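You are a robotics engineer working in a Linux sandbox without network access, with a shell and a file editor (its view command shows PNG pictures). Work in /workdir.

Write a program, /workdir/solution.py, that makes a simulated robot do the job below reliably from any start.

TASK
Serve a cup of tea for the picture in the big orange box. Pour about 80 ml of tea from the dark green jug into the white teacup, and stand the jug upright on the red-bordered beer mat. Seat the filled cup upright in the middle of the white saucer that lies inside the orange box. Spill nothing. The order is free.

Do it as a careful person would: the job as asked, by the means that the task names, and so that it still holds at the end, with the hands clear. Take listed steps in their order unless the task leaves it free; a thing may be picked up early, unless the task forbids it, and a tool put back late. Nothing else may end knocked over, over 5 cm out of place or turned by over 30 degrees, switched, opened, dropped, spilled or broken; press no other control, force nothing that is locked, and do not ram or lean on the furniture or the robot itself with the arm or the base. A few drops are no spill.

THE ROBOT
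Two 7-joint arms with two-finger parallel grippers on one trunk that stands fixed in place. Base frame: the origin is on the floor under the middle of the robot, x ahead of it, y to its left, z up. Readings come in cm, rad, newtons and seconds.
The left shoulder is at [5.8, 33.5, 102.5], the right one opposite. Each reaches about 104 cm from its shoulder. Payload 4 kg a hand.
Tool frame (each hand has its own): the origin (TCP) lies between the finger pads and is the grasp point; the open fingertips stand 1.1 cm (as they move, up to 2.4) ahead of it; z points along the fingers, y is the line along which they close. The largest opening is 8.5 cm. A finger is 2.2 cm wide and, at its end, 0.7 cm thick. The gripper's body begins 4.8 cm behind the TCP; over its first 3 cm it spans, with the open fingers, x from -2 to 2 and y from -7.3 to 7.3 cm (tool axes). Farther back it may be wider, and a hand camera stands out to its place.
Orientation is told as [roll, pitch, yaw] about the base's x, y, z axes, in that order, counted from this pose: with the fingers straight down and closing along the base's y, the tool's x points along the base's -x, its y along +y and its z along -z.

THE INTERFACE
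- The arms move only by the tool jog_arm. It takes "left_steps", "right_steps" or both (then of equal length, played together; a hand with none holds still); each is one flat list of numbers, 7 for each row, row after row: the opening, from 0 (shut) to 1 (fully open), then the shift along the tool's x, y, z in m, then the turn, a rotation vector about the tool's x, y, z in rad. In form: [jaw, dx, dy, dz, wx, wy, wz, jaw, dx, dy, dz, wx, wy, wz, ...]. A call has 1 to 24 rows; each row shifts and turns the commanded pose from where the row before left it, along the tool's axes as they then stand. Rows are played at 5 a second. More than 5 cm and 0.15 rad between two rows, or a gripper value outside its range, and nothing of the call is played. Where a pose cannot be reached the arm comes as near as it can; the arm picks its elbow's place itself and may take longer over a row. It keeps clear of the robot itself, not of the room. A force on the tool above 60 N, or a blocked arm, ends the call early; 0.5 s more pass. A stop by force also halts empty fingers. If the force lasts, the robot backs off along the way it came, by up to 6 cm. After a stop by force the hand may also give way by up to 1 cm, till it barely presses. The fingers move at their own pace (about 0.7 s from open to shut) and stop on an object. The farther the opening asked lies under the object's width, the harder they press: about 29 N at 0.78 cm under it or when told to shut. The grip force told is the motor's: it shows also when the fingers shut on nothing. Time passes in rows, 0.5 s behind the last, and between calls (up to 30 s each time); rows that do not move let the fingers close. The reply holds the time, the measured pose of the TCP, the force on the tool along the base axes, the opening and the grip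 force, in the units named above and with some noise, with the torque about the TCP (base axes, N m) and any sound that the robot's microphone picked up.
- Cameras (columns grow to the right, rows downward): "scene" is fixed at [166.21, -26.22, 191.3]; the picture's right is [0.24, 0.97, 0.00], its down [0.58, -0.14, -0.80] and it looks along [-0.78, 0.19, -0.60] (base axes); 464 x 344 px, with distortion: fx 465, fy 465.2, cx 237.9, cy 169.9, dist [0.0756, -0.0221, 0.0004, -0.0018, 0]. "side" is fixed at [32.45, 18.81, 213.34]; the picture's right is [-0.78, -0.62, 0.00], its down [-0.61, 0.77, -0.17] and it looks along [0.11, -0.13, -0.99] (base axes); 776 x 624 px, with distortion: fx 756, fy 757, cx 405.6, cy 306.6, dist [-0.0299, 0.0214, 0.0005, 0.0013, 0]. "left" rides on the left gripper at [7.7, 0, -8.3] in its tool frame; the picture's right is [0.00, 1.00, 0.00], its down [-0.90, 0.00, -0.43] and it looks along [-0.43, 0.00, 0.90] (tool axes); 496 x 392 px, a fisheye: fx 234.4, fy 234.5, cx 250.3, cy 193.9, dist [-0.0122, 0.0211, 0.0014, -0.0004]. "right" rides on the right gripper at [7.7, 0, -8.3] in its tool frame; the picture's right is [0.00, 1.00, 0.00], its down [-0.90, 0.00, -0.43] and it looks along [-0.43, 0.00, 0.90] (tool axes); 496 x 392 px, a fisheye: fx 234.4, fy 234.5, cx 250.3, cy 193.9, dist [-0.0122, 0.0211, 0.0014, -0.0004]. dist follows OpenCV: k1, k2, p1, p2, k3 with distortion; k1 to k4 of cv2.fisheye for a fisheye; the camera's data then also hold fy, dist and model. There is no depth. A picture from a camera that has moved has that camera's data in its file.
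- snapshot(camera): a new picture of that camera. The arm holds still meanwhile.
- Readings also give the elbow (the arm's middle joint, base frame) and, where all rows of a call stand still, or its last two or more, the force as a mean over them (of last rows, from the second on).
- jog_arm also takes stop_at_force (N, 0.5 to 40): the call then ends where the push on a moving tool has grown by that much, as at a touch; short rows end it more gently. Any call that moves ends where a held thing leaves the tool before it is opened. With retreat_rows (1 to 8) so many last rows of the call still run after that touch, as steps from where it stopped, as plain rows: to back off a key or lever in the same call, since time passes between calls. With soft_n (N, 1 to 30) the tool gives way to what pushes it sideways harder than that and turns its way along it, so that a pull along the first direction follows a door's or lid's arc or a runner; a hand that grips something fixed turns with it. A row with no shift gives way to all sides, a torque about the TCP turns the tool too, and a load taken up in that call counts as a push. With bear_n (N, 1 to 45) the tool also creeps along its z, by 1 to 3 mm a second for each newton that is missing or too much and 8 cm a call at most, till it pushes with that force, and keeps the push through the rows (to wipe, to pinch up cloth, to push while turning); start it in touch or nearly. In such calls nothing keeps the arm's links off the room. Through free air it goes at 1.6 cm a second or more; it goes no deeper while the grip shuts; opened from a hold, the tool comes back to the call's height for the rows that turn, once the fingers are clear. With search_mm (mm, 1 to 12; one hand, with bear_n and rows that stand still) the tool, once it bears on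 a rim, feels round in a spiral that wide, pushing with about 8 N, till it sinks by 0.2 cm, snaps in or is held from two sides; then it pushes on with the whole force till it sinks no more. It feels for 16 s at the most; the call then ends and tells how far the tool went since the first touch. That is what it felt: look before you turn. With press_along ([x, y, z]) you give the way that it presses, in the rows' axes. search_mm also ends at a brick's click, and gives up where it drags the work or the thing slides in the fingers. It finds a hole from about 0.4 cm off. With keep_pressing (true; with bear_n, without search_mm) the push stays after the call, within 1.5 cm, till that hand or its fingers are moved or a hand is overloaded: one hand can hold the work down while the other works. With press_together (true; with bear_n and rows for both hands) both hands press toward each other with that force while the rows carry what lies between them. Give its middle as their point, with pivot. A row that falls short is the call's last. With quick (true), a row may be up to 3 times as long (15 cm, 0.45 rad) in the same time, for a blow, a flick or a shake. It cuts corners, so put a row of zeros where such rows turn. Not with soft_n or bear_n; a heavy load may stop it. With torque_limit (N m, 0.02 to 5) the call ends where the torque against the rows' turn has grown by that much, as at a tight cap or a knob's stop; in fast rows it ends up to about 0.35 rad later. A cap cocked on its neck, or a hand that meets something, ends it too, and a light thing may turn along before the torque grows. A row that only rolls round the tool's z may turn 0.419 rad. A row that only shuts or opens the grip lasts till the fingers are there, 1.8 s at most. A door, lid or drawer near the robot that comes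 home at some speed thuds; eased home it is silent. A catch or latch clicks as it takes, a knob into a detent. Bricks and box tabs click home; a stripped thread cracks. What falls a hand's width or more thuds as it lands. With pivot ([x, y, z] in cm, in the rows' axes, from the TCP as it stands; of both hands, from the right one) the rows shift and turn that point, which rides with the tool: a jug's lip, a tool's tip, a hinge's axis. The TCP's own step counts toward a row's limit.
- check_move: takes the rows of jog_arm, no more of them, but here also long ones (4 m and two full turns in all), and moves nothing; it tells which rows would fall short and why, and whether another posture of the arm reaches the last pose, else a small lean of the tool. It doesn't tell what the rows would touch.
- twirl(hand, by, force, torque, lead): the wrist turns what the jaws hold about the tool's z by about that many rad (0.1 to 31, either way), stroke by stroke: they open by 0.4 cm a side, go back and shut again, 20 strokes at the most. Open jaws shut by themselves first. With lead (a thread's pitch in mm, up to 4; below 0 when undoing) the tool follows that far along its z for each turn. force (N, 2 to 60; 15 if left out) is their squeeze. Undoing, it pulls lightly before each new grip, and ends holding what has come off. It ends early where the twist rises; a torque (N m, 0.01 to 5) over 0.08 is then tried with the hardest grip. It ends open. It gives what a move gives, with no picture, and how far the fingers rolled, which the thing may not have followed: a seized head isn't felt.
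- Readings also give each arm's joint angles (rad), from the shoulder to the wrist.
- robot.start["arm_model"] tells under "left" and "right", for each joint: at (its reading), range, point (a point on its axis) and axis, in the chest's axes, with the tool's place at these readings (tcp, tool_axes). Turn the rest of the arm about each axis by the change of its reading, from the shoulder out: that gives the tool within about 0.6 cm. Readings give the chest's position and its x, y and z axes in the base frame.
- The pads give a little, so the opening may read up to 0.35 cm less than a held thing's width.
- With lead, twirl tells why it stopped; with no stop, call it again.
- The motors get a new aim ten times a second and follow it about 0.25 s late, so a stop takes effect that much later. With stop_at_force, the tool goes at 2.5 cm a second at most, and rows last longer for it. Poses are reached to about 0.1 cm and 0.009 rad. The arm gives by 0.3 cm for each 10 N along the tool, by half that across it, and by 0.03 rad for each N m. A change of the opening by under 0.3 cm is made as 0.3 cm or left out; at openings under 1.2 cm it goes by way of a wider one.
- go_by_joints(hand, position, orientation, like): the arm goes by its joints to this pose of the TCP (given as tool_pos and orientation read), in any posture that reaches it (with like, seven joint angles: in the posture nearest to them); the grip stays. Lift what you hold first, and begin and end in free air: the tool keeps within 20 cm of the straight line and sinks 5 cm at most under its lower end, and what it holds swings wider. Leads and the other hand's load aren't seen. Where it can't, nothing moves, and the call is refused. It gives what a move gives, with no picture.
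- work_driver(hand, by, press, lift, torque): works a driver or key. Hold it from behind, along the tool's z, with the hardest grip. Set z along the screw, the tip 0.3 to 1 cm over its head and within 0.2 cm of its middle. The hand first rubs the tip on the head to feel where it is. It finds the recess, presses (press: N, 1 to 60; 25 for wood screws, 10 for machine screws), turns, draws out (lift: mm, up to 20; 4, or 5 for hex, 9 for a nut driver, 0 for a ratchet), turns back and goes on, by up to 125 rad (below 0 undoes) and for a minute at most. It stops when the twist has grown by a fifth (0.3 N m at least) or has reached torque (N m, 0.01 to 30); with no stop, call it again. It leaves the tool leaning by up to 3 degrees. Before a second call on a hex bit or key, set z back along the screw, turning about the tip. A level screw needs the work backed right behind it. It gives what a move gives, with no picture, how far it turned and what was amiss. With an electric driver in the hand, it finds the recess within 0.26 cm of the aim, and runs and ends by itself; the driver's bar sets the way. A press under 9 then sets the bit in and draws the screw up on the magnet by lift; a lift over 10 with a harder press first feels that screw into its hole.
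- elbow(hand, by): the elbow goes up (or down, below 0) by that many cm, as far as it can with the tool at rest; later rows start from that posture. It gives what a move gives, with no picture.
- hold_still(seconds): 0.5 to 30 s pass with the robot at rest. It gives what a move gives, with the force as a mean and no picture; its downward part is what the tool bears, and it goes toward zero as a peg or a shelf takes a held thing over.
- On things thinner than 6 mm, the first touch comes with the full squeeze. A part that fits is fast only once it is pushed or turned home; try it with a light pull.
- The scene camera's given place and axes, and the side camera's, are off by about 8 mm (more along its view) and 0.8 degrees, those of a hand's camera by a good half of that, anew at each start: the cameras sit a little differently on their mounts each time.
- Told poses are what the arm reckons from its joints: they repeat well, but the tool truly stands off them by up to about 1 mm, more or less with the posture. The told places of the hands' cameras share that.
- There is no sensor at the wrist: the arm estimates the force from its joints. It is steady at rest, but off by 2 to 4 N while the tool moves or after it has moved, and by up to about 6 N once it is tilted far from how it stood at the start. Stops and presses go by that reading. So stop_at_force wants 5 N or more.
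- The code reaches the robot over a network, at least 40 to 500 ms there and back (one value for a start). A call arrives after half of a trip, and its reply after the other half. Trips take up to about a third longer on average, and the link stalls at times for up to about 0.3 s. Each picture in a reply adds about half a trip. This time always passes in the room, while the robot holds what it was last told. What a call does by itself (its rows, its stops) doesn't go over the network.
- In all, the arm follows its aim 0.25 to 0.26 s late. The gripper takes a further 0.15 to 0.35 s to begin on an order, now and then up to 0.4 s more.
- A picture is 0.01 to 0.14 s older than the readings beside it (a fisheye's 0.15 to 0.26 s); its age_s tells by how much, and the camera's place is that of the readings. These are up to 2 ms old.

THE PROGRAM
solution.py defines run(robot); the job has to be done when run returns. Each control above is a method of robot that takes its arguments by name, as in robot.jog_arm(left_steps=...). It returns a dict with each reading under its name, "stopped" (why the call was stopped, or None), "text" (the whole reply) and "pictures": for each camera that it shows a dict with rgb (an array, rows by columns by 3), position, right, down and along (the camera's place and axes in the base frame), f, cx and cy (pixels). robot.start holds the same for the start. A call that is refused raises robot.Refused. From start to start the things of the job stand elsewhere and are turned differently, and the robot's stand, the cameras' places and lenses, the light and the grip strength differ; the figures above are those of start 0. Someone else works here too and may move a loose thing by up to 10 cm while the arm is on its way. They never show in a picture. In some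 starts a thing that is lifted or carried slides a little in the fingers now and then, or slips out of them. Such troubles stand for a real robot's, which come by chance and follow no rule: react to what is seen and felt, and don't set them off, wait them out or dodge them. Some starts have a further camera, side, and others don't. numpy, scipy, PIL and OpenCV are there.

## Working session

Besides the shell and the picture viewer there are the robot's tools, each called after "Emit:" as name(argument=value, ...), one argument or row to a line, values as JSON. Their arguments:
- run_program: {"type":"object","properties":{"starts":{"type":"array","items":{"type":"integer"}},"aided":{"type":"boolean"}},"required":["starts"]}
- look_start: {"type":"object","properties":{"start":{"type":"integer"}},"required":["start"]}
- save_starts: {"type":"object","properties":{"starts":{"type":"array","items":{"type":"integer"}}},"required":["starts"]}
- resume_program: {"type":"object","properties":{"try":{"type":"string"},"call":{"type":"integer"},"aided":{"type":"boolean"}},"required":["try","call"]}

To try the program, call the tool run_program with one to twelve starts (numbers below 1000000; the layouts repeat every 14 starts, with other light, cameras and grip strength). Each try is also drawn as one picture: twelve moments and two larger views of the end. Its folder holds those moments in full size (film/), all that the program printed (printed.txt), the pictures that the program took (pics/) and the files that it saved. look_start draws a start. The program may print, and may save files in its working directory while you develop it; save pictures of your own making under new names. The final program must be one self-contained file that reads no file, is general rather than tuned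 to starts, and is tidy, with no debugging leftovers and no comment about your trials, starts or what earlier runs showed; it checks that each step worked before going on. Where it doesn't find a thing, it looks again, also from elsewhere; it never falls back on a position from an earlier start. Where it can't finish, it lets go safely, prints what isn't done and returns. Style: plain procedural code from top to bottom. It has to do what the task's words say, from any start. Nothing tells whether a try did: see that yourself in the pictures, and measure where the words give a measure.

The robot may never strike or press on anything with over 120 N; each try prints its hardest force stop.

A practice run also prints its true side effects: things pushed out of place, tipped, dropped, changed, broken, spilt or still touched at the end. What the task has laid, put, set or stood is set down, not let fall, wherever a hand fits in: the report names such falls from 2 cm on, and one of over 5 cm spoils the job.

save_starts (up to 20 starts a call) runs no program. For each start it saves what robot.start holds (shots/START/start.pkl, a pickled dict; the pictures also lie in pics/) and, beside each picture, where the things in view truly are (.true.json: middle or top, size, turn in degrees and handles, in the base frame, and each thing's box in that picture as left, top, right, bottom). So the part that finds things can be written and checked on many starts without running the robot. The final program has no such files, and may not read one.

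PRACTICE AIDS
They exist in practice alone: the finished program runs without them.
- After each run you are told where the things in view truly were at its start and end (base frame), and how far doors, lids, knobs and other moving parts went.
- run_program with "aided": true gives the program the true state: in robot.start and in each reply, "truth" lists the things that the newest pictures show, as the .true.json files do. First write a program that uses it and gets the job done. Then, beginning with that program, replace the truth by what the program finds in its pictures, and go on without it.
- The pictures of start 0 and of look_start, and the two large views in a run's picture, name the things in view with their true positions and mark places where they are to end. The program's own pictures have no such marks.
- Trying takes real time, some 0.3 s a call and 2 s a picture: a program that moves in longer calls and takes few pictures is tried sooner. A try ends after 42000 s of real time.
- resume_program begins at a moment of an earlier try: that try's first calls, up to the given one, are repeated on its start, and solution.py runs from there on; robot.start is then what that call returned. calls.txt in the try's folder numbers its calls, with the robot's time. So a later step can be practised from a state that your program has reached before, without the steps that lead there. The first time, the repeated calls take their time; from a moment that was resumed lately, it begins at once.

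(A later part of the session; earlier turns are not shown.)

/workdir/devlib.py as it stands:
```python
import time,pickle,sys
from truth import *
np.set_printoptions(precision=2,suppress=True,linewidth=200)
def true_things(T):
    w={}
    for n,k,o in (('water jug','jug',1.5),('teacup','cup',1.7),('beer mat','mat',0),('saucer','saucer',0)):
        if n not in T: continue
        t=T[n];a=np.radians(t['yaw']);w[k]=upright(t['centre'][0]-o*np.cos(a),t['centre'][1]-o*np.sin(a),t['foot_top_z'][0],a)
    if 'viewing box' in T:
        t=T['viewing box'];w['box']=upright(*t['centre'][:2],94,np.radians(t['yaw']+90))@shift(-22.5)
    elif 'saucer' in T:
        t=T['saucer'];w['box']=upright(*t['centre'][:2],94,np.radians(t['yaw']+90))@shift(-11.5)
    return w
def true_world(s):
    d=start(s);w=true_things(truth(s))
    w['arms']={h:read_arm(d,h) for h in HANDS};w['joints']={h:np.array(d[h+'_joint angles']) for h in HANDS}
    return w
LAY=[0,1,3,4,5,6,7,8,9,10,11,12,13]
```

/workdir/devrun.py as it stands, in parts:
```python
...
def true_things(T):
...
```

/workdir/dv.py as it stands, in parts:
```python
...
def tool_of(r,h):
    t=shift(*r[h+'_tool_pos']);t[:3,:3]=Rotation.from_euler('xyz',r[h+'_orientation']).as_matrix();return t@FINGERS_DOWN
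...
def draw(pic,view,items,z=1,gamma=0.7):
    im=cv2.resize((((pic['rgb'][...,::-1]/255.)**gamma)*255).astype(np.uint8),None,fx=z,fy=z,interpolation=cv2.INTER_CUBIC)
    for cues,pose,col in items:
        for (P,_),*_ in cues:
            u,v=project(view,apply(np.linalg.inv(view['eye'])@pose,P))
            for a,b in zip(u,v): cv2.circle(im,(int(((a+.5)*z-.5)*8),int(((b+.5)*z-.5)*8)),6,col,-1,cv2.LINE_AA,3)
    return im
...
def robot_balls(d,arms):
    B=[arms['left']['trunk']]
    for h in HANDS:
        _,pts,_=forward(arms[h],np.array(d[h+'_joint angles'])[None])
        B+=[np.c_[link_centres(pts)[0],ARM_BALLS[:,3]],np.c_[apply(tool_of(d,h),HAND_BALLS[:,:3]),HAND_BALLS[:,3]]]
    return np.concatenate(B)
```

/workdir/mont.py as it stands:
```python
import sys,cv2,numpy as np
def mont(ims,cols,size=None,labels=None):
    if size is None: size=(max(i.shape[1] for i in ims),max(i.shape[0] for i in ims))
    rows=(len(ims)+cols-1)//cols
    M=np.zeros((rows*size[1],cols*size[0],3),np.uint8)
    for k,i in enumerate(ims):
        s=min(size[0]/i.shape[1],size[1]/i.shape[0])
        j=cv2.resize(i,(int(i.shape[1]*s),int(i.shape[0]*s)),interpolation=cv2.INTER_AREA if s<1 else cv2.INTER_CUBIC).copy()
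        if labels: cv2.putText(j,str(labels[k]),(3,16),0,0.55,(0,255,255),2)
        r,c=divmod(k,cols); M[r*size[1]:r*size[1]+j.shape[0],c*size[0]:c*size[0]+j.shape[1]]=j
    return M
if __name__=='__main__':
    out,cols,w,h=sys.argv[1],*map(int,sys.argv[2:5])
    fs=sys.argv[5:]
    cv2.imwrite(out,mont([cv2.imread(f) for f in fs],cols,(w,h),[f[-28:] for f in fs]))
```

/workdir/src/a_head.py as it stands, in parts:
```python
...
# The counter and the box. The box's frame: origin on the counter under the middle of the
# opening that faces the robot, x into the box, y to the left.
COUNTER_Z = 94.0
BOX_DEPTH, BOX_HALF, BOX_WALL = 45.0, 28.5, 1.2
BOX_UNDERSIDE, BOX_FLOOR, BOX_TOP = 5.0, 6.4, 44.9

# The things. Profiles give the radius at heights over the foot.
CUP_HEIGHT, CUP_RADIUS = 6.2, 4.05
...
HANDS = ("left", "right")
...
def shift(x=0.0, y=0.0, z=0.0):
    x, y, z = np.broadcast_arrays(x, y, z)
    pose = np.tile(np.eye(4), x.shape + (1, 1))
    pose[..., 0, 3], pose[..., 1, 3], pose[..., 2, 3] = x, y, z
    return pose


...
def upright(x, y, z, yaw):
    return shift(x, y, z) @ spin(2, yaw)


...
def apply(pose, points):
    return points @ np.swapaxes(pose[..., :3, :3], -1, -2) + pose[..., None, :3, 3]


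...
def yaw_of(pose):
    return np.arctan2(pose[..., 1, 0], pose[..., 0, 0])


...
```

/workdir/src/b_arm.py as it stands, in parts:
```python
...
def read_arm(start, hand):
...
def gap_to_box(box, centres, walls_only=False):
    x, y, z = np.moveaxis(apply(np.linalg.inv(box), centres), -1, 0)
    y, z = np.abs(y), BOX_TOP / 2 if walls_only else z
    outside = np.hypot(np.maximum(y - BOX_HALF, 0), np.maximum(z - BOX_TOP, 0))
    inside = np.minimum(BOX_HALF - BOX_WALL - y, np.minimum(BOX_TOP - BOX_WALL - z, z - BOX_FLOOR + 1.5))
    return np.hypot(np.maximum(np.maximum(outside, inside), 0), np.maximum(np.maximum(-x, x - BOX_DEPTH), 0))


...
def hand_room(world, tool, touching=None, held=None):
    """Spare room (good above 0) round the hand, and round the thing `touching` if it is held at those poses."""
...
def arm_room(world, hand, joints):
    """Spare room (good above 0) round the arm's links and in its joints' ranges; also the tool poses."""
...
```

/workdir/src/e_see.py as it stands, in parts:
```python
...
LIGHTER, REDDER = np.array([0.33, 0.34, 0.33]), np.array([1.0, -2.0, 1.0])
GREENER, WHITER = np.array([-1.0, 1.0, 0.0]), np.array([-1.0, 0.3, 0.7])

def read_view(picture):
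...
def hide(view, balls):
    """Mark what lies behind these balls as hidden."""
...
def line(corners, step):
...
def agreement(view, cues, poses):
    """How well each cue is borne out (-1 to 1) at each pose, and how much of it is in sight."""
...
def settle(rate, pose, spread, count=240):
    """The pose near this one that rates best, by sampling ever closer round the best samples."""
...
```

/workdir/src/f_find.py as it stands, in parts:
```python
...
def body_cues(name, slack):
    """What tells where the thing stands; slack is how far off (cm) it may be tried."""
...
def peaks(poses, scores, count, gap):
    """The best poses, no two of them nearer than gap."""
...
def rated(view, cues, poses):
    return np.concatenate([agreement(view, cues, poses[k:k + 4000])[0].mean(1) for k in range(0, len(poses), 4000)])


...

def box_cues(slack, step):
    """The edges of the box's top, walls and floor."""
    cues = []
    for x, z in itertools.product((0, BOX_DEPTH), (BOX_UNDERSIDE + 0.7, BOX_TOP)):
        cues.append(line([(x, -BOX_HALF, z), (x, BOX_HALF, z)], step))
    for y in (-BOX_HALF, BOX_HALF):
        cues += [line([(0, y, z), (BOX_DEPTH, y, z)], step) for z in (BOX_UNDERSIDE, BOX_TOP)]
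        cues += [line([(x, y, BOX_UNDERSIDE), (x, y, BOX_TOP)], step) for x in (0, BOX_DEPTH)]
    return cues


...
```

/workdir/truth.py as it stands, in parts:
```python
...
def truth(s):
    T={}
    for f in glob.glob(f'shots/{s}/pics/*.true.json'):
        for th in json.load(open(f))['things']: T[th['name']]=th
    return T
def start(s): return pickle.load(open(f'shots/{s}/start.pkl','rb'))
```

```bash
cd /workdir; python3 - <<'EOF'
s=open('/workdir/src/f_find.py').read()
s=s[:s.index("def box_cues")]
s+='''def box_edges(step):
    """Each edge of the box: its middle, the normals of the two faces that meet there, and its line."""
    middle = np.array([BOX_DEPTH / 2, 0, (BOX_TOP + BOX_UNDERSIDE) / 2])
    half = np.array([BOX_DEPTH / 2, BOX_HALF, (BOX_TOP - BOX_UNDERSIDE) / 2])
    edges = []
    for first, second in itertools.combinations(np.r_[np.eye(3), -np.eye(3)], 2):
        centre, reach = middle + (first + second) * half, np.cross(first, second) * half
        if reach.any():
            edges.append((centre, first, second, line([centre - reach, centre + reach], step)))
    return edges


def box_score(views, poses, slack, step):
    """How well the views show the box at these poses: it is a lighter orange than what lies round its outline."""
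    total = np.zeros(len(poses))
    for view in views:
        eye = (np.linalg.inv(poses) @ view["eye"])[:, :3, 3]
        for centre, first, second, edge in box_edges(step):
            outline = 1.0 * ((eye - centre) @ first > 0) - ((eye - centre) @ second > 0)
            rows = np.flatnonzero(outline)
            if len(rows):
                score, seen = agreement(view, [(edge, -slack, slack, ORANGER, 0.4)], poses[rows])
                total[rows] += outline[rows] * score[:, 0] * np.maximum(seen[:, 0], 0.5)
    return total
'''
open('/workdir/src/f_find.py','w').write(s)
s=open('/workdir/src/e_see.py').read()
s=s.replace("GREENER, WHITER = np.array([-1.0, 1.0, 0.0]), np.array([-1.0, 0.3, 0.7])","GREENER, WHITER, ORANGER = np.array([-1.0, 1.0, 0.0]), np.array([-1.0, 0.3, 0.7]), np.array([1.0, 0.0, -0.4])")
open('/workdir/src/e_see.py','w').write(s)
EOF
cat > v6.py <<'EOF'
exec(open('dv.py').read())
ims=[]
for s in map(int,sys.argv[1:]):
    d=start(s);W=true_things(truth(s));arms={h:read_arm(d,h) for h in HANDS};V={}
    for c,p in d['pictures'].items():
        V[c]=read_view(p);hide(V[c],robot_balls(d,arms))
    t=time.time();o=[]
    x,y,a=np.meshgrid(np.arange(35,110,4.),np.arange(-70,71,4.),np.radians(np.arange(-72,73,6.)))
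    G=upright(x.ravel()+.7,y.ravel()+1.1,94,a.ravel()+.04)@shift(-22.5)
    SC={c:box_score([v],G,3,7) for c,v in V.items()}
    for cams in (('scene','left','right','side'),('scene','left','right')):
        vs=[V[c] for c in cams if c in V];res=[]
        for P in peaks(G,sum(SC[c] for c in cams if c in V),4,7):
            P=settle(lambda ps:box_score(vs,ps,1.5,5),P,[2,2,0,0,0,.04],60)
            res.append((box_score(vs,P[None],1.5,3)[0],P))
        def err(P): D=np.linalg.inv(W['box'])@P;return np.array([D[0,3],D[1,3],np.degrees(yaw_of(D))])
        sc,P=max(res,key=lambda r:r[0]);wrong=max([r[0] for r in res if abs(err(r[1])).max()>4],default=0)
        o.append('%.2f (%.2f) %s'%(sc,wrong,err(P).round(1)))
    print(s,*o,*['%s %.1f'%(c[:2],box_score([v],P[None],1.5,3)[0]) for c,v in V.items()],'%.1f'%(time.time()-t))
EOF
python3 v6.py $(seq 0 20 | grep -vx -e 2 -e 16) > my/o1 & python3 v6.py $(seq 21 40 | grep -vx 30) > my/o2; wait; cat my/o1 my/o2
```

```text
0 3.29 (3.29) [ -3.3   1.2 -11.3] 2.74 (2.74) [-1.1 -4.8 -2. ] sc 1.9 ri 0.5 le 0.4 si 0.5 1.4
1 3.04 (3.04) [ -1.1  -0.4 -10. ] 2.33 (2.33) [-0.4 -1.1 -9.5] sc 1.6 ri 0.4 le 0.4 si 0.4 1.4
3 2.62 (2.62) [ 28.9  23.4 -90.9] 1.77 (1.77) [ -5.8   3.5 -17.2] sc 1.0 ri 0.4 le 0.3 si 0.3 1.3
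4 2.07 (2.07) [ 2.5 26.6 -7. ] 1.48 (1.48) [ -0.6  64.8 -11. ] sc 0.7 ri 0.6 le 0.3 si -0.2 1.1
5 3.11 (3.11) [ -1.1  -1.1 -10.3] 2.13 (2.13) [-2.6 -0.7 -9.9] sc 1.6 ri 0.5 le 0.0 si 1.0 1.1
6 3.16 (3.16) [ 28.   26.5 -90.4] 2.09 (2.09) [ 28.   26.3 -91. ] sc 1.2 ri 0.7 le 0.1 si 0.9 1.1
7 2.31 (2.31) [ -3.   -0.1 -10.7] 2.28 (2.28) [ 0.1 -3.8 -6.8] sc 1.4 ri 0.6 le 0.3 si -0.1 1.1
8 2.56 (2.56) [-0.4 23.4  1.4] 1.52 (1.52) [-2.9 22.7  6.5] sc 0.6 ri 0.4 le 0.5 si 0.4 1.2
9 3.86 (3.86) [ 29.8  28.9 -91.7] 2.48 (2.39) [-0.7  2.9 -2.8] sc 1.8 ri 0.5 le 0.1 si 0.7 1.2
10 2.53 (2.53) [  2.2  -0.5 -10.3] 2.20 (2.20) [ -1.3  -1.  -10. ] sc 1.5 ri 0.3 le 0.4 si 0.2 1.3
11 2.77 (2.77) [-0.  -5.7 -2.2] 1.98 (1.98) [-0.8 -2.6 -5.9] sc 1.2 ri 0.4 le 0.4 si 0.2 1.3
12 2.21 (2.21) [ 0.6 24.8 -5.6] 1.57 (1.57) [ 27.3  29.  -89.3] sc 0.8 ri 0.8 le -0.1 si 0.1 1.2
13 2.13 (2.13) [22.  10.2 85.9] 1.74 (1.74) [21.8 35.6 76.3] sc 0.6 ri 0.6 le 0.6 si 0.4 1.1
14 2.08 (2.08) [-0.9 -2.5 -7.2] 1.39 (1.39) [-1.3 -2.6 -7.4] sc 0.6 ri 0.5 le 0.3 si 0.6 1.2
15 3.66 (3.66) [-1.2 -9.1  0.4] 2.04 (2.04) [ -1.5  -2.8 -10.1] sc 1.3 ri 0.4 le 0.3 si 1.5 1.2
17 2.73 (2.73) [-0.4  9.6 -1.7] 1.91 (1.91) [ 18.1  23.6 -91.7] sc 1.2 ri 0.5 le 0.3 si -0.4 1.2
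18 1.47 (1.47) [-5.3 96.7  2.6] 0.88 (0.88) [ 0.2 75.7 -4.9] sc 0.6 ri 0.1 le 0.2 si 0.1 1.2
19 3.10 (3.10) [ 1.1 -6.5  0.4] 2.31 (2.31) [ 1.2 -6.5  0.7] sc 1.7 ri 0.6 le -0.0 si 0.7 1.2
20 3.00 (3.00) [ 31.3  23.6 -93.6] 2.17 (2.17) [  34.5   20.5 -100.3] sc 1.8 ri 0.3 le 0.1 si 0.1 1.3
21 2.35 (2.35) [ 1.4 -2.9 -8.5] 2.23 (2.23) [ 0.2 -4.4 -6.5] sc 1.3 ri 0.7 le 0.3 si 0.3 1.3
22 2.40 (2.40) [ 25.8  23.5 -85.1] 1.78 (1.78) [ 27.   23.8 -89.8] sc 0.6 ri 0.8 le 0.4 si 0.4 1.3
23 2.04 (2.04) [ 30.6  19.1 -94. ] 1.43 (1.43) [ 28.2  20.  -91.5] sc 0.6 ri 0.7 le 0.1 si -0.2 1.3
24 3.30 (3.30) [-0.5 -6.3 -1. ] 2.70 (2.70) [-0.3 -6.3 -1.6] sc 1.6 ri 0.8 le 0.3 si 0.5 1.1
25 2.26 (2.26) [-0.3 14.6 -4.3] 1.55 (1.55) [ 0.8 20.9 -6.8] sc 0.5 ri 0.3 le 0.7 si 0.8 1.1
26 1.91 (1.91) [-2.8 25.6  3.7] 1.01 (1.01) [-2.6 13.5  8.5] sc 0.4 ri 0.6 le 0.1 si 0.3 1.1
27 2.00 (2.00) [  1.5  70.9 -16.7] 1.39 (1.39) [  1.2  71.  -17.3] sc 0.4 ri 0.6 le 0.4 si 0.6 1.2
28 2.50 (2.50) [-0.3 -4.9 -4.6] 1.79 (1.79) [-5.2 57.5  0.2] sc 1.0 ri 0.3 le 0.5 si 0.5 1.2
29 3.33 (3.33) [ -1.2   0.2 -10. ] 2.40 (2.40) [-1.2  0.3 -9.6] sc 1.5 ri 0.4 le 0.5 si 0.8 1.2
31 3.19 (3.19) [ -6.    2.2 -13.1] 2.95 (2.95) [ 16.2  25.8 -96.3] sc 2.3 ri 0.3 le 0.3 si 0.2 1.2
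32 1.70 (1.70) [25.9  4.6 94.8] 1.21 (1.21) [ -6.5  70.4 -11.2] sc 0.4 ri 0.5 le 0.3 si -0.2 1.2
33 2.15 (2.15) [-8.4 27.9 36.7] 1.95 (1.95) [-5.2 63.7  0.7] sc 0.7 ri 0.6 le 0.7 si 0.1 1.3
34 3.44 (3.44) [-2.9 -1.7 -8.4] 1.79 (1.79) [-3.  31.7  5.2] sc 0.9 ri 0.4 le 0.4 si -0.1 1.3
35 2.24 (2.24) [-0.6 -6.2 -0.5] 1.54 (1.54) [-0.9 -4.4 -3.4] sc 0.7 ri 0.6 le 0.3 si 0.5 1.1
36 3.04 (3.04) [ 27.9  29.1 -87.2] 2.64 (2.64) [ -3.4   1.3 -12.8] sc 1.7 ri 0.4 le 0.6 si 0.2 1.2
37 3.27 (3.27) [ 29.3  24.4 -93.1] 2.36 (2.36) [  29.9   23.3 -101.2] sc 1.4 ri 0.2 le 0.8 si 0.8 1.3
38 2.60 (2.60) [-0.7 -3.5 -7.6] 2.32 (2.32) [-0.9 -3.5 -8.2] sc 1.5 ri 0.5 le 0.4 si 0.2 1.2
39 3.19 (3.05) [-0.6 -1.7 -1.6] 2.41 (2.41) [ 21.7 -23.4  79.5] sc 1.7 ri 0.4 le 0.4 si 0.3 1.2
40 2.75 (2.75) [ 29.1  29.4 -88.9] 1.87 (1.87) [ 28.8  29.3 -87.8] sc 0.9 ri 0.9 le 0.1 si 0.9 1.2
```

```bash
cd /workdir; cat > v7.py <<'EOF'
exec(open('dv.py').read())
ims=[]
for s,c in ((9,'scene'),(11,'scene'),(13,'scene'),(15,'side'),(17,'scene'),(12,'side'),(0,'right'),(1,'right'),(7,'right')):
    d=start(s);W=true_things(truth(s));p=d['pictures'][c];v=read_view(p)
    ims.append(draw(p,v,[([(e[3],) for e in box_edges(1.5)],W['box'],(0,255,0))]))
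cv2.imwrite('my/a.png',mont(ims,3,(560,420)));print(truth(9)['viewing box'])
EOF
python3 v7.py
```

```text
{'name': 'viewing box', 'centre': [66.5, 29.7, 116.4], 'size': [57.0, 45.0, 44.9], 'yaw': -45.0, 'tilt': 0, 'foot_top_z': [94.0, 138.9], 'box': [29, 186, 479, 437]}
```

View /workdir/my/a.png

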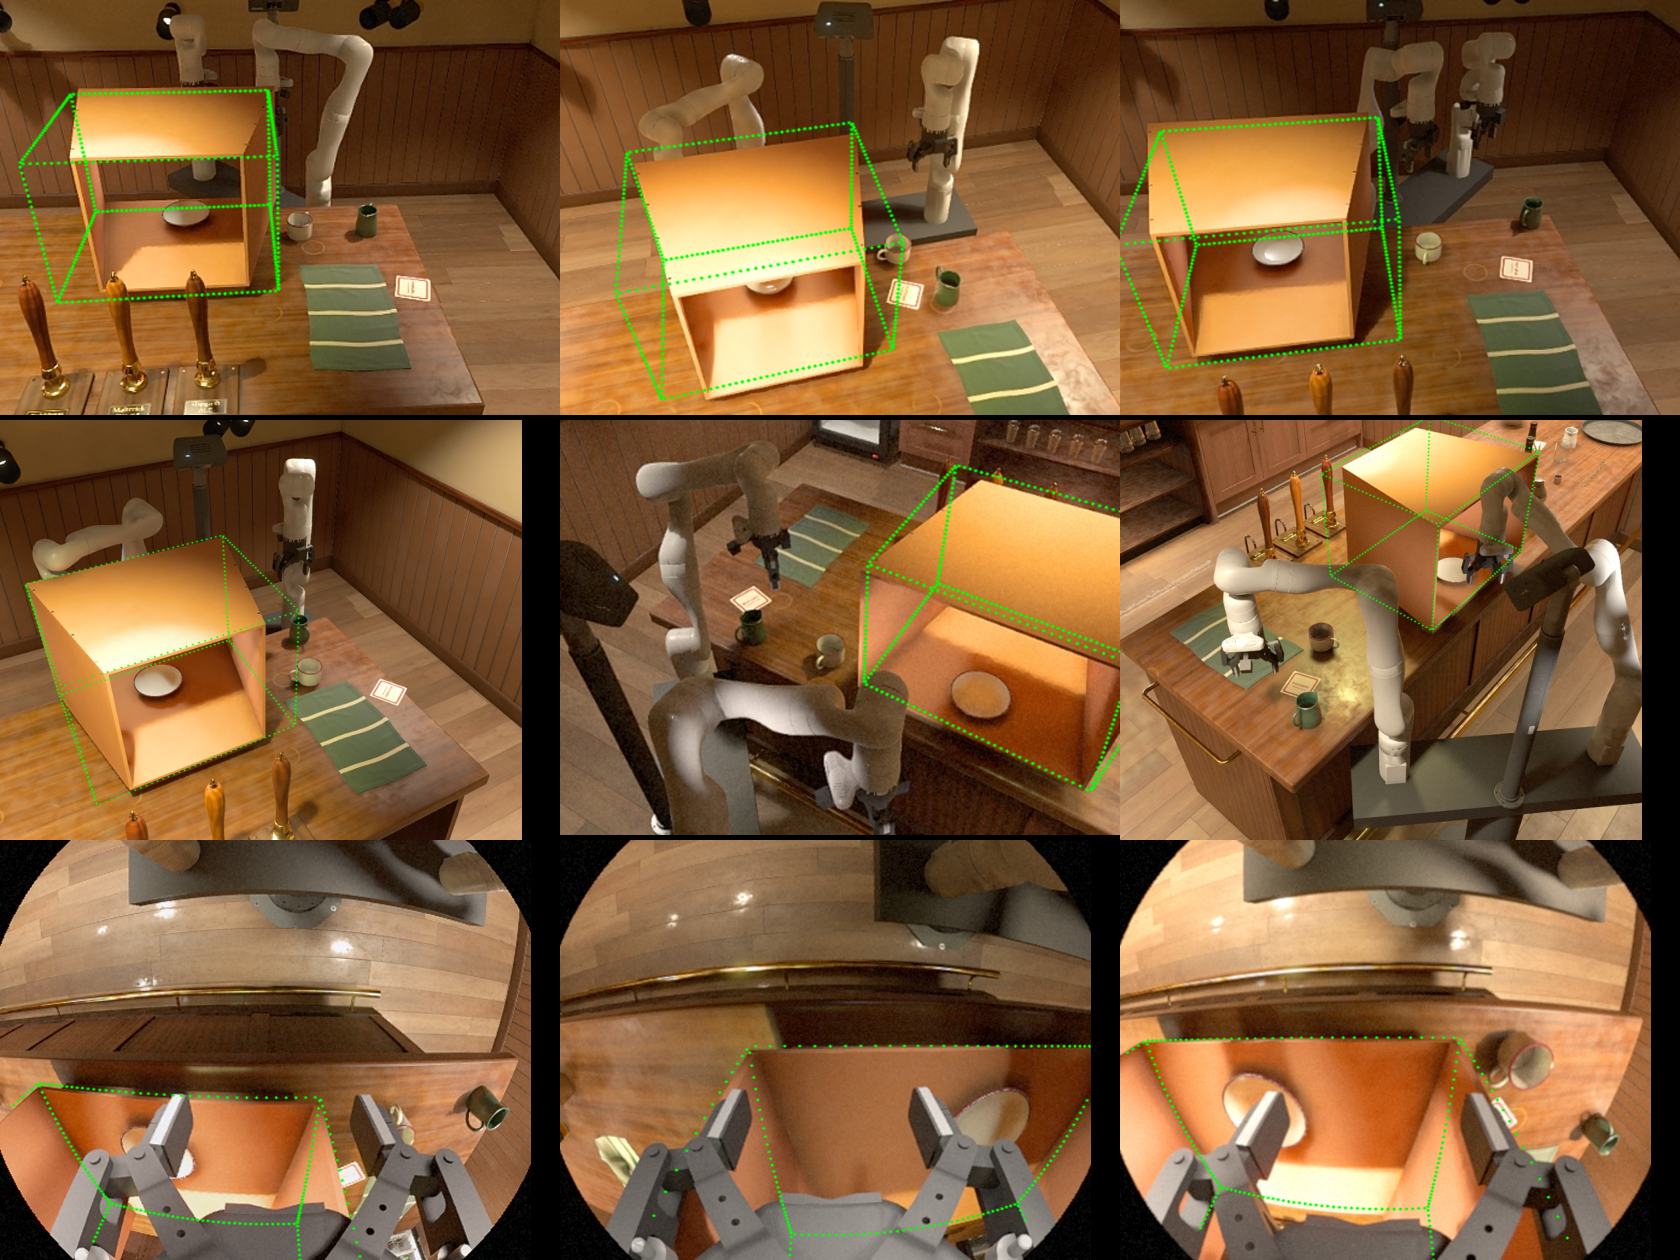

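```bash
cd /workdir; python3 - <<'EOF'
s=open('/workdir/src/f_find.py').read()
a=s.index("def box_edges");b=s.index("def box_score")
s=s[:a]+'''def box_edges(step):
    """Each edge of the box: its middle, the normals of the two faces that meet there, and its line."""
    corners = np.array([(x, side * half, z) for x, half, top in BOX_ENDS for side in (-1, 1) for z in (BOX_UNDERSIDE, top)])
    faces = [(0, 1, 3, 2), (4, 6, 7, 5), (0, 4, 5, 1), (2, 3, 7, 6), (0, 2, 6, 4), (1, 5, 7, 3)]
    normals = {}
    for face in faces:
        for a, b in itertools.pairwise(face + face[:1]):
            normals[a, b] = np.cross(corners[face[1]] - corners[face[0]], corners[face[2]] - corners[face[1]])
    return [(corners[a], normals[a, b], normals[b, a], line(corners[[a, b]], step)) for a, b in normals if a < b]


'''+s[b:]
s=s.replace("Each edge of the box: its middle,","Each edge of the box: a point on it,")
open('/workdir/src/f_find.py','w').write(s)
s=open('/workdir/src/a_head.py').read()
s=s.replace("BOX_UNDERSIDE, BOX_FLOOR, BOX_TOP = 5.0, 6.4, 44.9\n","BOX_UNDERSIDE, BOX_FLOOR, BOX_TOP = 5.0, 6.4, 44.9\nBOX_ENDS = ((0.0, BOX_HALF, BOX_TOP), (BOX_DEPTH, 20.5, 42.0))  # it tapers: x, half width and top of either end\n")
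open('/workdir/src/a_head.py','w').write(s)
EOF
cat > v7.py <<'EOF'
exec(open('dv.py').read())
D=[]
for s in range(41):
    if s%14==2: continue
    d=start(s);W=true_things(truth(s));arms={h:read_arm(d,h) for h in HANDS};V=[]
    for c,p in d['pictures'].items():
        v=read_view(p);hide(v,robot_balls(d,arms));V.append(v)
    D.append((V,W['box']))
p=np.array([0,28.5,44.9,45,20.5,42,5.])
def sc(p,e):
    global BOX_ENDS,BOX_UNDERSIDE
    BOX_ENDS=(tuple(p[:3]),tuple(p[3:6]));BOX_UNDERSIDE=p[6]
    return np.mean([box_score(V,P[None],e,3)[0] for V,P in D])
for e,st in ((2,1.5),(1.2,0.6),(0.8,0.3)):
    for k in (5,4,3,6,2,1,0):
        c=p[k]+st*np.arange(-3,4);r=[sc(np.r_[p[:k],x,p[k+1:]],e) for x in c];p[k]=c[np.argmax(r)]
    print(e,p,max(r))
EOF
python3 v7.py
```

```text
2 [ 0.  27.  44.9 43.5 19.  43.5  5. ] 3.2361695382864797
1.2 [ 0.6 28.2 44.9 42.9 20.2 45.3  5. ] 2.9052565217755872
0.8 [ 0.3 28.2 45.2 42.6 19.6 44.4  4.7] 2.533528465514935
```

```bash
cd /workdir; python3 - <<'EOF'
s=open('/workdir/src/a_head.py').read()
s=s.replace("BOX_ENDS = ((0.0, BOX_HALF, BOX_TOP), (BOX_DEPTH, 20.5, 42.0))  # it tapers: x, half width and top of either end\n","")
s=s.replace("BOX_DEPTH, BOX_HALF, BOX_WALL = 45.0, 28.5, 1.2","BOX_DEPTH, BOX_HALF, BOX_BACK_HALF, BOX_WALL = 43.3, 28.4, 20.0, 1.2")
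s=s.replace("x into the box, y to the left.","x into the box, y to the left. The box narrows to the back.")
open('/workdir/src/a_head.py','w').write(s)
s=open('/workdir/src/f_find.py').read()
s=s.replace("""    corners = np.array([(x, side * half, z) for x, half, top in BOX_ENDS for side in (-1, 1) for z in (BOX_UNDERSIDE, top)])
""","""    corners = np.array([(x, side * half, z) for x, half in ((0, BOX_HALF), (BOX_DEPTH, BOX_BACK_HALF))
                        for side in (-1, 1) for z in (BOX_UNDERSIDE, BOX_TOP)])
""")
open('/workdir/src/f_find.py','w').write(s)
s=open('/workdir/src/b_arm.py').read()
s=s.replace("    y, z = np.abs(y), BOX_TOP / 2 if walls_only else z\n","    y = np.abs(y) + np.clip(x / BOX_DEPTH, 0, 1) * (BOX_HALF - BOX_BACK_HALF)\n    z = BOX_TOP / 2 if walls_only else z\n")
open('/workdir/src/b_arm.py','w').write(s)
EOF
python3 v6.py $(seq 0 20 | grep -vx -e 2 -e 16) > my/o1 & python3 v6.py $(seq 21 40 | grep -vx 30) > my/o2; wait; cat my/o1 my/o2
```

```text
0 4.93 (3.88) [0.3 1.  0. ] 3.91 (3.34) [0.3 0.7 0.7] sc 2.8 ri 0.6 le 0.5 si 1.0 1.4
1 4.06 (3.04) [ 0.4 -0.8 -1.2] 2.63 (2.60) [ 0.3 -0.5 -1.9] sc 1.5 ri 0.6 le 0.6 si 1.4 1.4
3 3.64 (3.55) [0.3 0.6 0.1] 2.37 (2.37) [  27.8   23.1 -101.3] sc 1.5 ri 0.4 le 0.4 si 1.2 1.5
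4 2.48 (2.48) [17.2 33.  77. ] 1.31 (1.31) [  3.5  65.9 -27. ] sc 0.6 ri 0.5 le 0.1 si -0.1 1.4
5 4.10 (3.28) [ 1.1 -0.6  0.2] 2.73 (2.05) [ 0.1 -0.4  0.2] sc 1.7 ri 1.1 le 0.0 si 1.4 1.4
6 3.87 (3.87) [  27.7   23.1 -100.4] 2.74 (2.60) [0.2 0.  0.2] sc 1.6 ri 0.7 le 0.5 si 0.9 1.4
7 3.15 (3.15) [ 0.3  1.5 -4.1] 2.77 (2.22) [ 0.2 -1.1  2.3] sc 1.7 ri 0.7 le 0.4 si -0.0 1.4
8 2.95 (2.95) [-0.  24.4 -0. ] 1.59 (1.59) [  29.2   23.3 -101.9] sc 0.4 ri 0.8 le 0.4 si 1.3 1.3
9 6.03 (4.18) [ 0.2  1.5 -2.1] 3.90 (2.65) [ 0.1  1.7 -2.4] sc 3.0 ri 0.6 le 0.3 si 2.1 1.3
10 3.31 (2.82) [-0.  -0.9 -0.2] 2.87 (2.36) [ 0.1 -0.8  0. ] sc 1.6 ri 0.7 le 0.5 si 0.4 1.3
11 3.48 (2.10) [ 0.5 -0.5  1.6] 2.35 (1.85) [0.1 0.1 0.6] sc 1.2 ri 0.6 le 0.6 si 1.0 1.3
12 2.74 (2.74) [  27.2   22.7 -101.3] 1.67 (1.67) [  27.3   22.2 -103.2] sc 0.9 ri 0.7 le 0.1 si 1.0 1.3
13 2.18 (2.18) [21.8 36.7 87.8] 1.34 (1.34) [ 9.9 42.7 61.7] sc 0.8 ri 0.1 le 0.4 si 0.1 1.3
14 2.75 (1.80) [-0.6 -0.4 -3.5] 1.70 (1.20) [-0.  -0.5 -1.1] sc 0.7 ri 0.6 le 0.3 si 1.0 1.4
15 5.87 (4.44) [ 0.3 -0.5 -0.2] 2.92 (2.48) [-0.2 -1.3  1.2] sc 1.7 ri 0.6 le 0.6 si 2.9 1.4
17 3.72 (3.72) [  27.6   22.4 -102.2] 2.58 (2.58) [  27.6   22.4 -102.1] sc 1.6 ri 0.5 le 0.4 si 1.2 1.4
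18 1.37 (1.37) [21.4 38.5 91.6] 1.16 (1.16) [ 1.1 34.7  0.3] sc 0.9 ri 0.2 le 0.1 si -0.1 1.3
19 3.59 (3.13) [ 0.8  0.1 -0. ] 2.77 (2.70) [2.5 0.1 1.9] sc 2.5 ri 0.2 le 0.0 si 0.1 1.4
20 3.97 (3.97) [  29.2   22.2 -101.2] 3.19 (2.87) [ 0.9 -1.1 -0.1] sc 2.3 ri 0.6 le 0.3 si 0.6 1.4
21 2.95 (2.62) [ 0.8 -0.  -1.7] 2.59 (2.10) [ 0.7  0.2 -1.6] sc 1.6 ri 0.7 le 0.3 si 0.3 1.4
22 2.86 (2.86) [  27.1   22.3 -102.2] 1.80 (1.80) [  26.5   21.7 -101.9] sc 0.5 ri 0.9 le 0.5 si 0.8 1.3
23 2.37 (2.37) [  28.7   21.5 -101.9] 1.31 (1.31) [ 28.4  72.1 -85.9] sc 0.6 ri 0.1 le 0.5 si -0.8 1.4
24 4.11 (3.20) [ 1.2  0.2 -0.6] 3.47 (2.74) [1.3 0.2 0.1] sc 2.2 ri 0.7 le 0.6 si 0.6 1.3
25 2.60 (2.12) [-0.8  0.7 -2.5] 1.41 (1.26) [-1.1  0.3 -1.3] sc 0.2 ri 0.6 le 0.6 si 1.2 1.4
26 2.64 (2.64) [  28.    21.9 -101.1] 1.21 (1.21) [  25.9   66.4 -107.9] sc 0.5 ri 0.4 le 0.3 si -0.1 1.4
27 1.78 (1.78) [19.2 35.1 71.5] 1.15 (1.15) [  7.1  68.7 -31.9] sc 0.3 ri 0.6 le 0.2 si 0.4 1.3
28 2.52 (2.12) [-0.3 -1.3  1.1] 1.70 (1.66) [-0.9 -0.8 -3.3] sc 0.6 ri 0.6 le 0.5 si 0.4 1.4
29 5.06 (3.66) [ 1.4  0.2 -0.1] 3.51 (2.68) [ 1.6  0.7 -0.5] sc 2.3 ri 0.6 le 0.6 si 1.2 1.3
31 5.26 (4.57) [-0.3  1.6 -1.7] 4.16 (3.47) [-0.7  1.6 -2. ] sc 3.5 ri 0.3 le 0.3 si 1.0 1.3
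32 1.82 (1.82) [26.   6.4 94.6] 1.28 (1.28) [26.5  6.7 92.1] sc 0.7 ri 0.3 le 0.3 si 0.3 1.3
33 2.36 (2.08) [ 0.6 -0.6  3. ] 1.60 (1.60) [-3.  43.9  7.6] sc 1.0 ri 0.4 le 0.2 si 0.2 1.3
34 4.08 (3.68) [ 0.2 -0.8  1.9] 1.98 (1.98) [  28.6   23.  -102.4] sc 0.9 ri 0.8 le 0.3 si 1.0 1.4
35 2.48 (1.79) [-0.7 -0.2 -0.6] 1.92 (1.46) [-0.2  0.3 -0.6] sc 0.8 ri 0.7 le 0.4 si 0.5 1.4
36 4.76 (3.87) [ 1.4 -0.1  1. ] 4.39 (3.33) [ 1.2 -0.2  0.7] sc 3.0 ri 0.8 le 0.5 si 0.4 1.4
37 4.71 (3.77) [-0.9  0.1 -1.5] 3.22 (2.74) [-0.6 -0.6 -0.1] sc 2.1 ri 0.6 le 0.5 si 1.4 1.4
38 3.58 (2.73) [ 0.5 -2.8 -1.1] 2.86 (2.23) [ 0.4 -2.2 -2.6] sc 1.7 ri 0.6 le 0.5 si 0.6 1.4
39 4.52 (2.96) [-1.2 -1.5 -0.1] 3.26 (2.83) [-0.9 -1.4 -0.7] sc 2.1 ri 0.6 le 0.5 si 1.2 1.4
40 2.91 (2.91) [ 28.5  24.4 -99.5] 1.12 (1.12) [ 22.8  76.  -97.1] sc 0.2 ri 0.7 le 0.3 si 0.7 1.3
```

```bash
cd /workdir; cat >> src/f_find.py <<'EOF'


def places_round(pose, xs, ys, z, step=0.6):
    x, y = np.meshgrid(np.arange(*xs, step), np.arange(*ys, step))
    return pose @ shift(x.ravel(), y.ravel(), z - pose[2, 3])


def find_box(views):
    """The box's pose and how sure it is. Its outline is matched; a saucer inside tells its opening from its side."""
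    x, y, yaw = np.meshgrid(np.arange(10, 111, 4.0), np.arange(-100, 101, 4.0), np.radians(np.arange(-84, 85, 6.0)))
    poses = upright(x.ravel(), y.ravel(), COUNTER_Z, yaw.ravel()) @ shift(-BOX_DEPTH / 2)
    poses = poses[np.linalg.inv(poses)[:, 0, 3] < -15]
    results = []
    for pose in peaks(poses, box_score(views, poses, 3.0, 7.0), 8, 8.0):
        for slack, spread in ((2.0, [2, 2, 0, 0, 0, 0.05]), (1.2, [1, 1, 0, 0, 0, 0.02])):
            pose = settle(lambda trials: box_score(views, trials, slack, 5.0), pose, spread, 80)
        middle = places_round(pose, (7, 22), (-8, 8), COUNTER_Z + BOX_FLOOR, 0.8)
        saucer = sum(max(rated(view, body_cues("saucer", 0.45), middle).max() - 0.25, 0) for view in views)
        results.append((box_score(views, pose[None], 1.2, 3.0)[0] + 3 * saucer, saucer, pose))
    return sorted(results, key=lambda result: -result[0])
EOF
cat > v6.py <<'EOF'
exec(open('dv.py').read())
for s in map(int,sys.argv[1:]):
    d=start(s);W=true_things(truth(s));arms={h:read_arm(d,h) for h in HANDS};V={}
    for c,p in d['pictures'].items():
        V[c]=read_view(p);hide(V[c],robot_balls(d,arms))
    t=time.time();o=[]
    def err(P): D=np.linalg.inv(W['box'])@P@shift(0,28);return np.array([D[0,3],D[1,3]-28,np.degrees(yaw_of(D))])
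    for cams in (('scene','left','right','side'),('scene','left','right')):
        res=find_box([V[c] for c in cams if c in V]);sc,sa,P=res[0]
        wrong=max([r[:2] for r in res if abs(err(r[2])).max()>6],default=(0,0))
        o.append('%.2f %.2f (%.2f %.2f) %-18s'%(sc,sa,*wrong,err(P).round(1)))
    print(s,*o,(W['box']@shift(21))[:2,3].round(),'%.1f'%(time.time()-t))
EOF
python3 v6.py $(seq 0 20 | grep -vx -e 2 -e 16) > my/o1 & python3 v6.py $(seq 21 40 | grep -vx 30) > my/o2; wait; cat my/o1 my/o2
```

```text
0 7.23 0.77 (4.55 0.85) [0.2 0.7 0.7]      6.14 0.72 (4.09 0.74) [-0.2  0.7  1.2]   [ 72. -34.] 4.3
1 7.30 1.12 (3.27 0.53) [ 0.9 -0.4 -1.8]   4.87 0.75 (4.61 0.95) [ 4.4 -1.   0.6]   [ 52. -36.] 4.3
3 6.65 1.05 (5.04 0.53) [0.2 0.6 0.1]      4.43 0.68 (3.85 0.54) [ 0.2  0.8 -0.2]   [82.  5.] 4.3
4 3.68 0.17 (2.97 0.41) [ 1.2 -0.2  0.8]   3.21 0.17 (2.54 0.45) [ 1.2 -0.2  0.9]   [ 14. -73.] 4.3
5 7.16 1.06 (3.68 0.62) [ 1.4 -0.1 -1. ]   5.71 1.01 (4.28 1.00) [-0.  -0.2  0.6]   [ 66. -46.] 4.4
6 7.22 1.16 (5.58 1.02) [-0.2 -0.4  0.6]   6.16 1.15 (5.11 1.19) [-0.4 -0.4  0.6]   [81. 13.] 3.9
7 6.17 1.03 (5.06 1.06) [ 2.1  1.2 -3.4]   5.22 0.82 (4.10 0.89) [-1.  -0.7  1.5]   [ 62. -32.] 4.1
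8 5.50 0.97 (3.95 0.34) [ 0.7 -0.4  1.1]   3.16 0.73 (3.16 0.73) [ 15.   46.3 -29.3] [76. 18.] 3.9
9 11.08 1.76 (9.52 1.84) [ 0.7  1.4 -1.5]   7.92 1.39 (6.77 1.41) [ 0.8  1.6 -1.9]   [65. 29.] 4.1
10 6.40 1.09 (4.93 1.10) [-0.2 -0.9  1.4]   5.07 0.81 (4.18 0.83) [ 0.8 -0.6 -0.4]   [ 68. -30.] 4.4
11 5.73 0.80 (4.19 0.93) [-0.5 -0.4  1.7]   3.85 0.52 (3.18 0.46) [-0.4 -0.1  1.3]   [ 55. -35.] 4.4
12 6.06 1.43 (3.15 0.61) [-1.1 -0.   1.6]   4.09 0.95 (2.58 0.45) [-0.3  0.  -1.4]   [75. 12.] 4.3
13 6.15 0.76 (3.20 0.46) [-0.2 -2.3 -0.7]   4.97 0.49 (2.67 0.60) [-0.3 -2.2 -0.9]   [ 12. -75.] 4.0
14 4.42 0.59 (3.69 0.78) [ 0.4 -0.6 -0.8]   3.37 0.57 (3.18 0.67) [ 0.3 -0.6 -0.5]   [ 72. -34.] 4.2
15 10.40 1.56 (7.42 1.54) [ 0.1 -0.6  0.2]   6.04 1.04 (4.44 0.98) [-0.3 -1.1  0.3]   [ 52. -36.] 4.4
17 6.18 0.99 (5.12 0.49) [ 0.7 -0.5 -2.1]   4.17 0.65 (3.95 0.49) [ 1.4  1.2 -2.6]   [82.  5.] 4.3
18 2.83 0.35 (2.53 0.39) [-1.7 -3.5  0.4]   2.73 0.34 (2.23 0.35) [-1.6 -3.5  0.4]   [ 14. -73.] 4.3
19 6.13 1.04 (4.48 0.99) [ 1.5  0.1 -1.8]   5.69 0.99 (4.59 1.03) [2.5 0.4 1.7]      [ 66. -46.] 4.4
20 6.84 1.09 (5.98 1.30) [ 1.5 -0.9  0.1]   6.06 1.04 (4.72 0.94) [ 1.6 -0.9 -1.3]   [81. 13.] 4.3
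21 6.93 1.29 (6.41 1.30) [ 1.7 -0.9 -1.1]   5.46 0.94 (4.40 0.94) [ 1.8 -1.  -0.9]   [ 62. -32.] 4.3
22 7.17 1.53 (3.37 0.61) [-1.2 -0.6  1.2]   5.09 1.15 (3.32 0.76) [-1.2 -1.2 -1.1]   [76. 18.] 4.2
23 4.86 0.91 (3.54 0.70) [ 0.6 -1.2  0.1]   2.97 0.62 (2.97 0.62) [-20.7  22.2  40.5] [65. 29.] 4.6
24 6.72 0.94 (3.75 0.51) [ 1.8  0.5 -1.4]   5.58 0.77 (3.51 0.23) [ 1.1 -0.1  0.6]   [ 68. -30.] 4.4
25 4.54 0.68 (3.17 0.69) [ 0.2  0.6 -2.3]   3.07 0.61 (2.57 0.47) [-0.3  0.2 -1.7]   [ 55. -35.] 4.2
26 4.71 0.87 (3.99 0.78) [-0.  -0.2  2.2]   2.40 0.43 (2.40 0.43) [-1.1 47.2 -4.8]   [75. 12.] 4.0
27 6.10 1.04 (5.03 1.06) [ 1.5  0.2 -2. ]   3.85 0.49 (2.73 0.50) [ 0.5  0.9 -3.4]   [ 12. -75.] 3.9
28 4.86 0.82 (3.89 0.74) [ 0.1 -1.2  0.5]   3.81 0.74 (3.21 0.59) [ 0.8 -0.7 -3.4]   [ 72. -34.] 4.1
29 6.56 0.63 (3.71 0.46) [ 1.3  0.1 -0. ]   5.32 0.60 (3.77 0.60) [ 1.9  0.7 -0.3]   [ 52. -36.] 4.4
31 8.01 1.04 (5.83 1.02) [ 0.4  1.4 -1.1]   6.30 0.80 (4.68 0.66) [ 0.6  2.1 -2.5]   [82.  5.] 4.0
32 4.36 0.48 (3.51 0.46) [-0.7 -0.4  1.1]   3.17 0.16 (2.82 0.61) [-0.7 -0.3  0.8]   [ 14. -73.] 4.7
33 4.35 0.61 (3.67 0.70) [-0.  -0.7  1.6]   3.47 0.60 (3.28 0.58) [-0.3  0.6  1.1]   [ 66. -46.] 4.4
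34 7.30 1.05 (5.82 1.02) [-0.3 -0.4  0.2]   3.86 0.62 (2.57 0.47) [-0.4 -0.4  0.4]   [81. 13.] 4.2
35 5.08 0.85 (2.75 0.47) [-0.4 -0.4 -0.3]   4.55 0.89 (2.56 0.45) [ 0.   0.5 -0.5]   [ 62. -32.] 4.4
36 8.89 1.46 (5.98 1.48) [ 1.8 -0.1 -0.6]   7.07 1.00 (5.35 1.01) [ 0.8 -0.5  0.9]   [76. 18.] 4.3
37 7.84 1.05 (6.37 1.05) [-0.1 -0.3 -0.3]   5.58 0.78 (4.57 0.77) [ 0.1  0.3 -1.6]   [65. 29.] 4.2
38 6.67 1.12 (4.88 1.14) [ 0.8 -2.7 -1.2]   5.61 0.94 (3.69 0.72) [-0.1 -2.9 -0.4]   [ 68. -30.] 4.2
39 6.26 0.60 (3.75 0.53) [-0.3 -1.3 -1.2]   4.86 0.54 (4.17 0.39) [-0.4 -1.2 -1.1]   [ 55. -35.] 4.3
40 5.40 1.02 (3.39 0.17) [ 0.7  0.1 -0.8]   2.66 0.62 (2.66 0.62) [ 14.6  62.6 -20.9] [75. 12.] 4.2
```

```bash
cd /workdir; cat > v8.py <<'EOF'
exec(open('dv.py').read())
ims=[]
for s in (8,23,26,40):
    d=start(s);W=true_things(truth(s));arms={h:read_arm(d,h) for h in HANDS};V=[]
    for c in ('scene','left','right'):
        p=d['pictures'][c];v=read_view(p);hide(v,robot_balls(d,arms));V.append(v)
        ims.append(draw(p,v,[([(e[3],) for e in box_edges(2.5)],W['box'],(0,255,0))]))
    P=settle(lambda t:box_score(V,t,1.2,5),W['box'],[1,1,0,0,0,.02],80)
    m=places_round(P,(7,22),(-8,8),100.4,.8)
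    print(s,[box_score([v],P[None],1.2,3)[0].round(2) for v in V],[box_score([v],P[None],3,7)[0].round(2) for v in V],[rated(v,body_cues('saucer',.45),m).max().round(2) for v in V])
cv2.imwrite('my/a.png',mont(ims,6,(280,215)))
for s in LAY:
    w=true_world(s);d=start(s);del w['saucer']
    print(s,*[(h,np.array(d[h+'_orientation']).round(1),apply(np.linalg.inv(w['box']),np.array([d[h+'_tool_pos']]))[0].round(),arm_room(w,h,w['joints'][h][None])[0].round(1),hand_room(w,tool_of(d,h)).round(1)) for h in HANDS])
EOF
python3 v8.py | sed 's/array//g;s/np.float..//g'
```

```text
8 [(0.29), (0.54), (0.81)] [(0.18), (0.25), (0.79)] [(0.52), (0.4), (0.82)]
23 [(0.38), (0.25), (0.54)] [(0.33), (-0.02), (0.24)] [(0.73), (0.11), (0.64)]
26 [(0.11), (0.11), (0.83)] [(0.04), (-0.09), (0.73)] [(0.46), (0.23), (0.82)]
40 [(0.5), (0.14), (0.67)] [(0.33), (-0.05), (0.57)] [(0.66), (0.23), (0.84)]
0 ('left', ([ 0.,  0., -0.]), ([-21.,  93.,  27.]), ([3.5]), (59.0)) ('right', ([ 0., -0.,  0.]), ([-15.,  21.,  27.]), ([3.5]), (9.0))
1 ('left', ([0., 0., 0.]), ([ 2., 55., 27.]), ([3.7]), (16.9)) ('right', ([0., 0., 0.]), ([ -3., -20.,  19.]), ([-2.7]), (-3.9))
3 ('left', ([-0.,  0., -0.]), ([ 5., 56., 27.]), ([0.8]), (20.0)) ('right', ([0., 0., 0.]), ([-38.,   4.,  27.]), ([1.8]), (31.0))
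4 ('left', ([0., 0., 0.]), ([-12.,  67.,  27.]), ([0.8]), (30.3)) ('right', ([0., 0., 0.]), ([ 5., 39., 27.]), ([2.7]), (0.4))
5 ('left', ([ 0., -0.,  0.]), ([-13., 102.,  27.]), ([3.5]), (65.6)) ('right', ([ 0.,  0., -0.]), ([-11.,  32.,  27.]), ([3.6]), (4.7))
6 ('left', ([ 0., -0.,  0.]), ([-8., 50., 33.]), ([-1.]), (16.5)) ('right', ([ 0., -0., -0.]), ([-16.,  26.,  27.]), ([0.2]), (7.7))
7 ('left', ([0., 0., 0.]), ([-12.,  92.,  27.]), ([3.5]), (55.2)) ('right', ([0., 0., 0.]), ([-5., 19., 27.]), ([3.5]), (-0.9))
8 ('left', ([0., 0., 0.]), ([ 8., 51., 27.]), ([3.6]), (15.6)) ('right', ([ 0.,  0., -0.]), ([-16.,  17.,  27.]), ([0.1]), (9.3))
9 ('left', ([0., 0., 0.]), ([-8., 27., 27.]), ([2.9]), (0.3)) ('right', ([ 0., -0., -0.]), ([-16.,   3.,  27.]), ([0.2]), (9.6))
10 ('left', ([0., 0., 0.]), ([-20.,  91.,  31.]), ([1.2]), (56.5)) ('right', ([0., 0., 0.]), ([-10.,  24.,  27.]), ([2.7]), (3.3))
11 ('left', ([ 0.,  0., -0.]), ([-0., 51., 30.]), ([2.1]), (13.2)) ('right', ([ 0., -0.,  0.]), ([ -6., -21.,  19.]), ([-0.1]), (-0.2))
12 ('left', ([0., 0., 0.]), ([12., 87., 27.]), ([3.5]), (51.9)) ('right', ([ 0., -0., -0.]), ([-12.,  20.,  27.]), ([0.7]), (4.6))
13 ('left', ([0., 0., 0.]), ([-9., 65., 27.]), ([-0.9]), (28.0)) ('right', ([ 0., -0.,  0.]), ([ 5., 42., 31.]), ([-0.6]), (3.2))
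```

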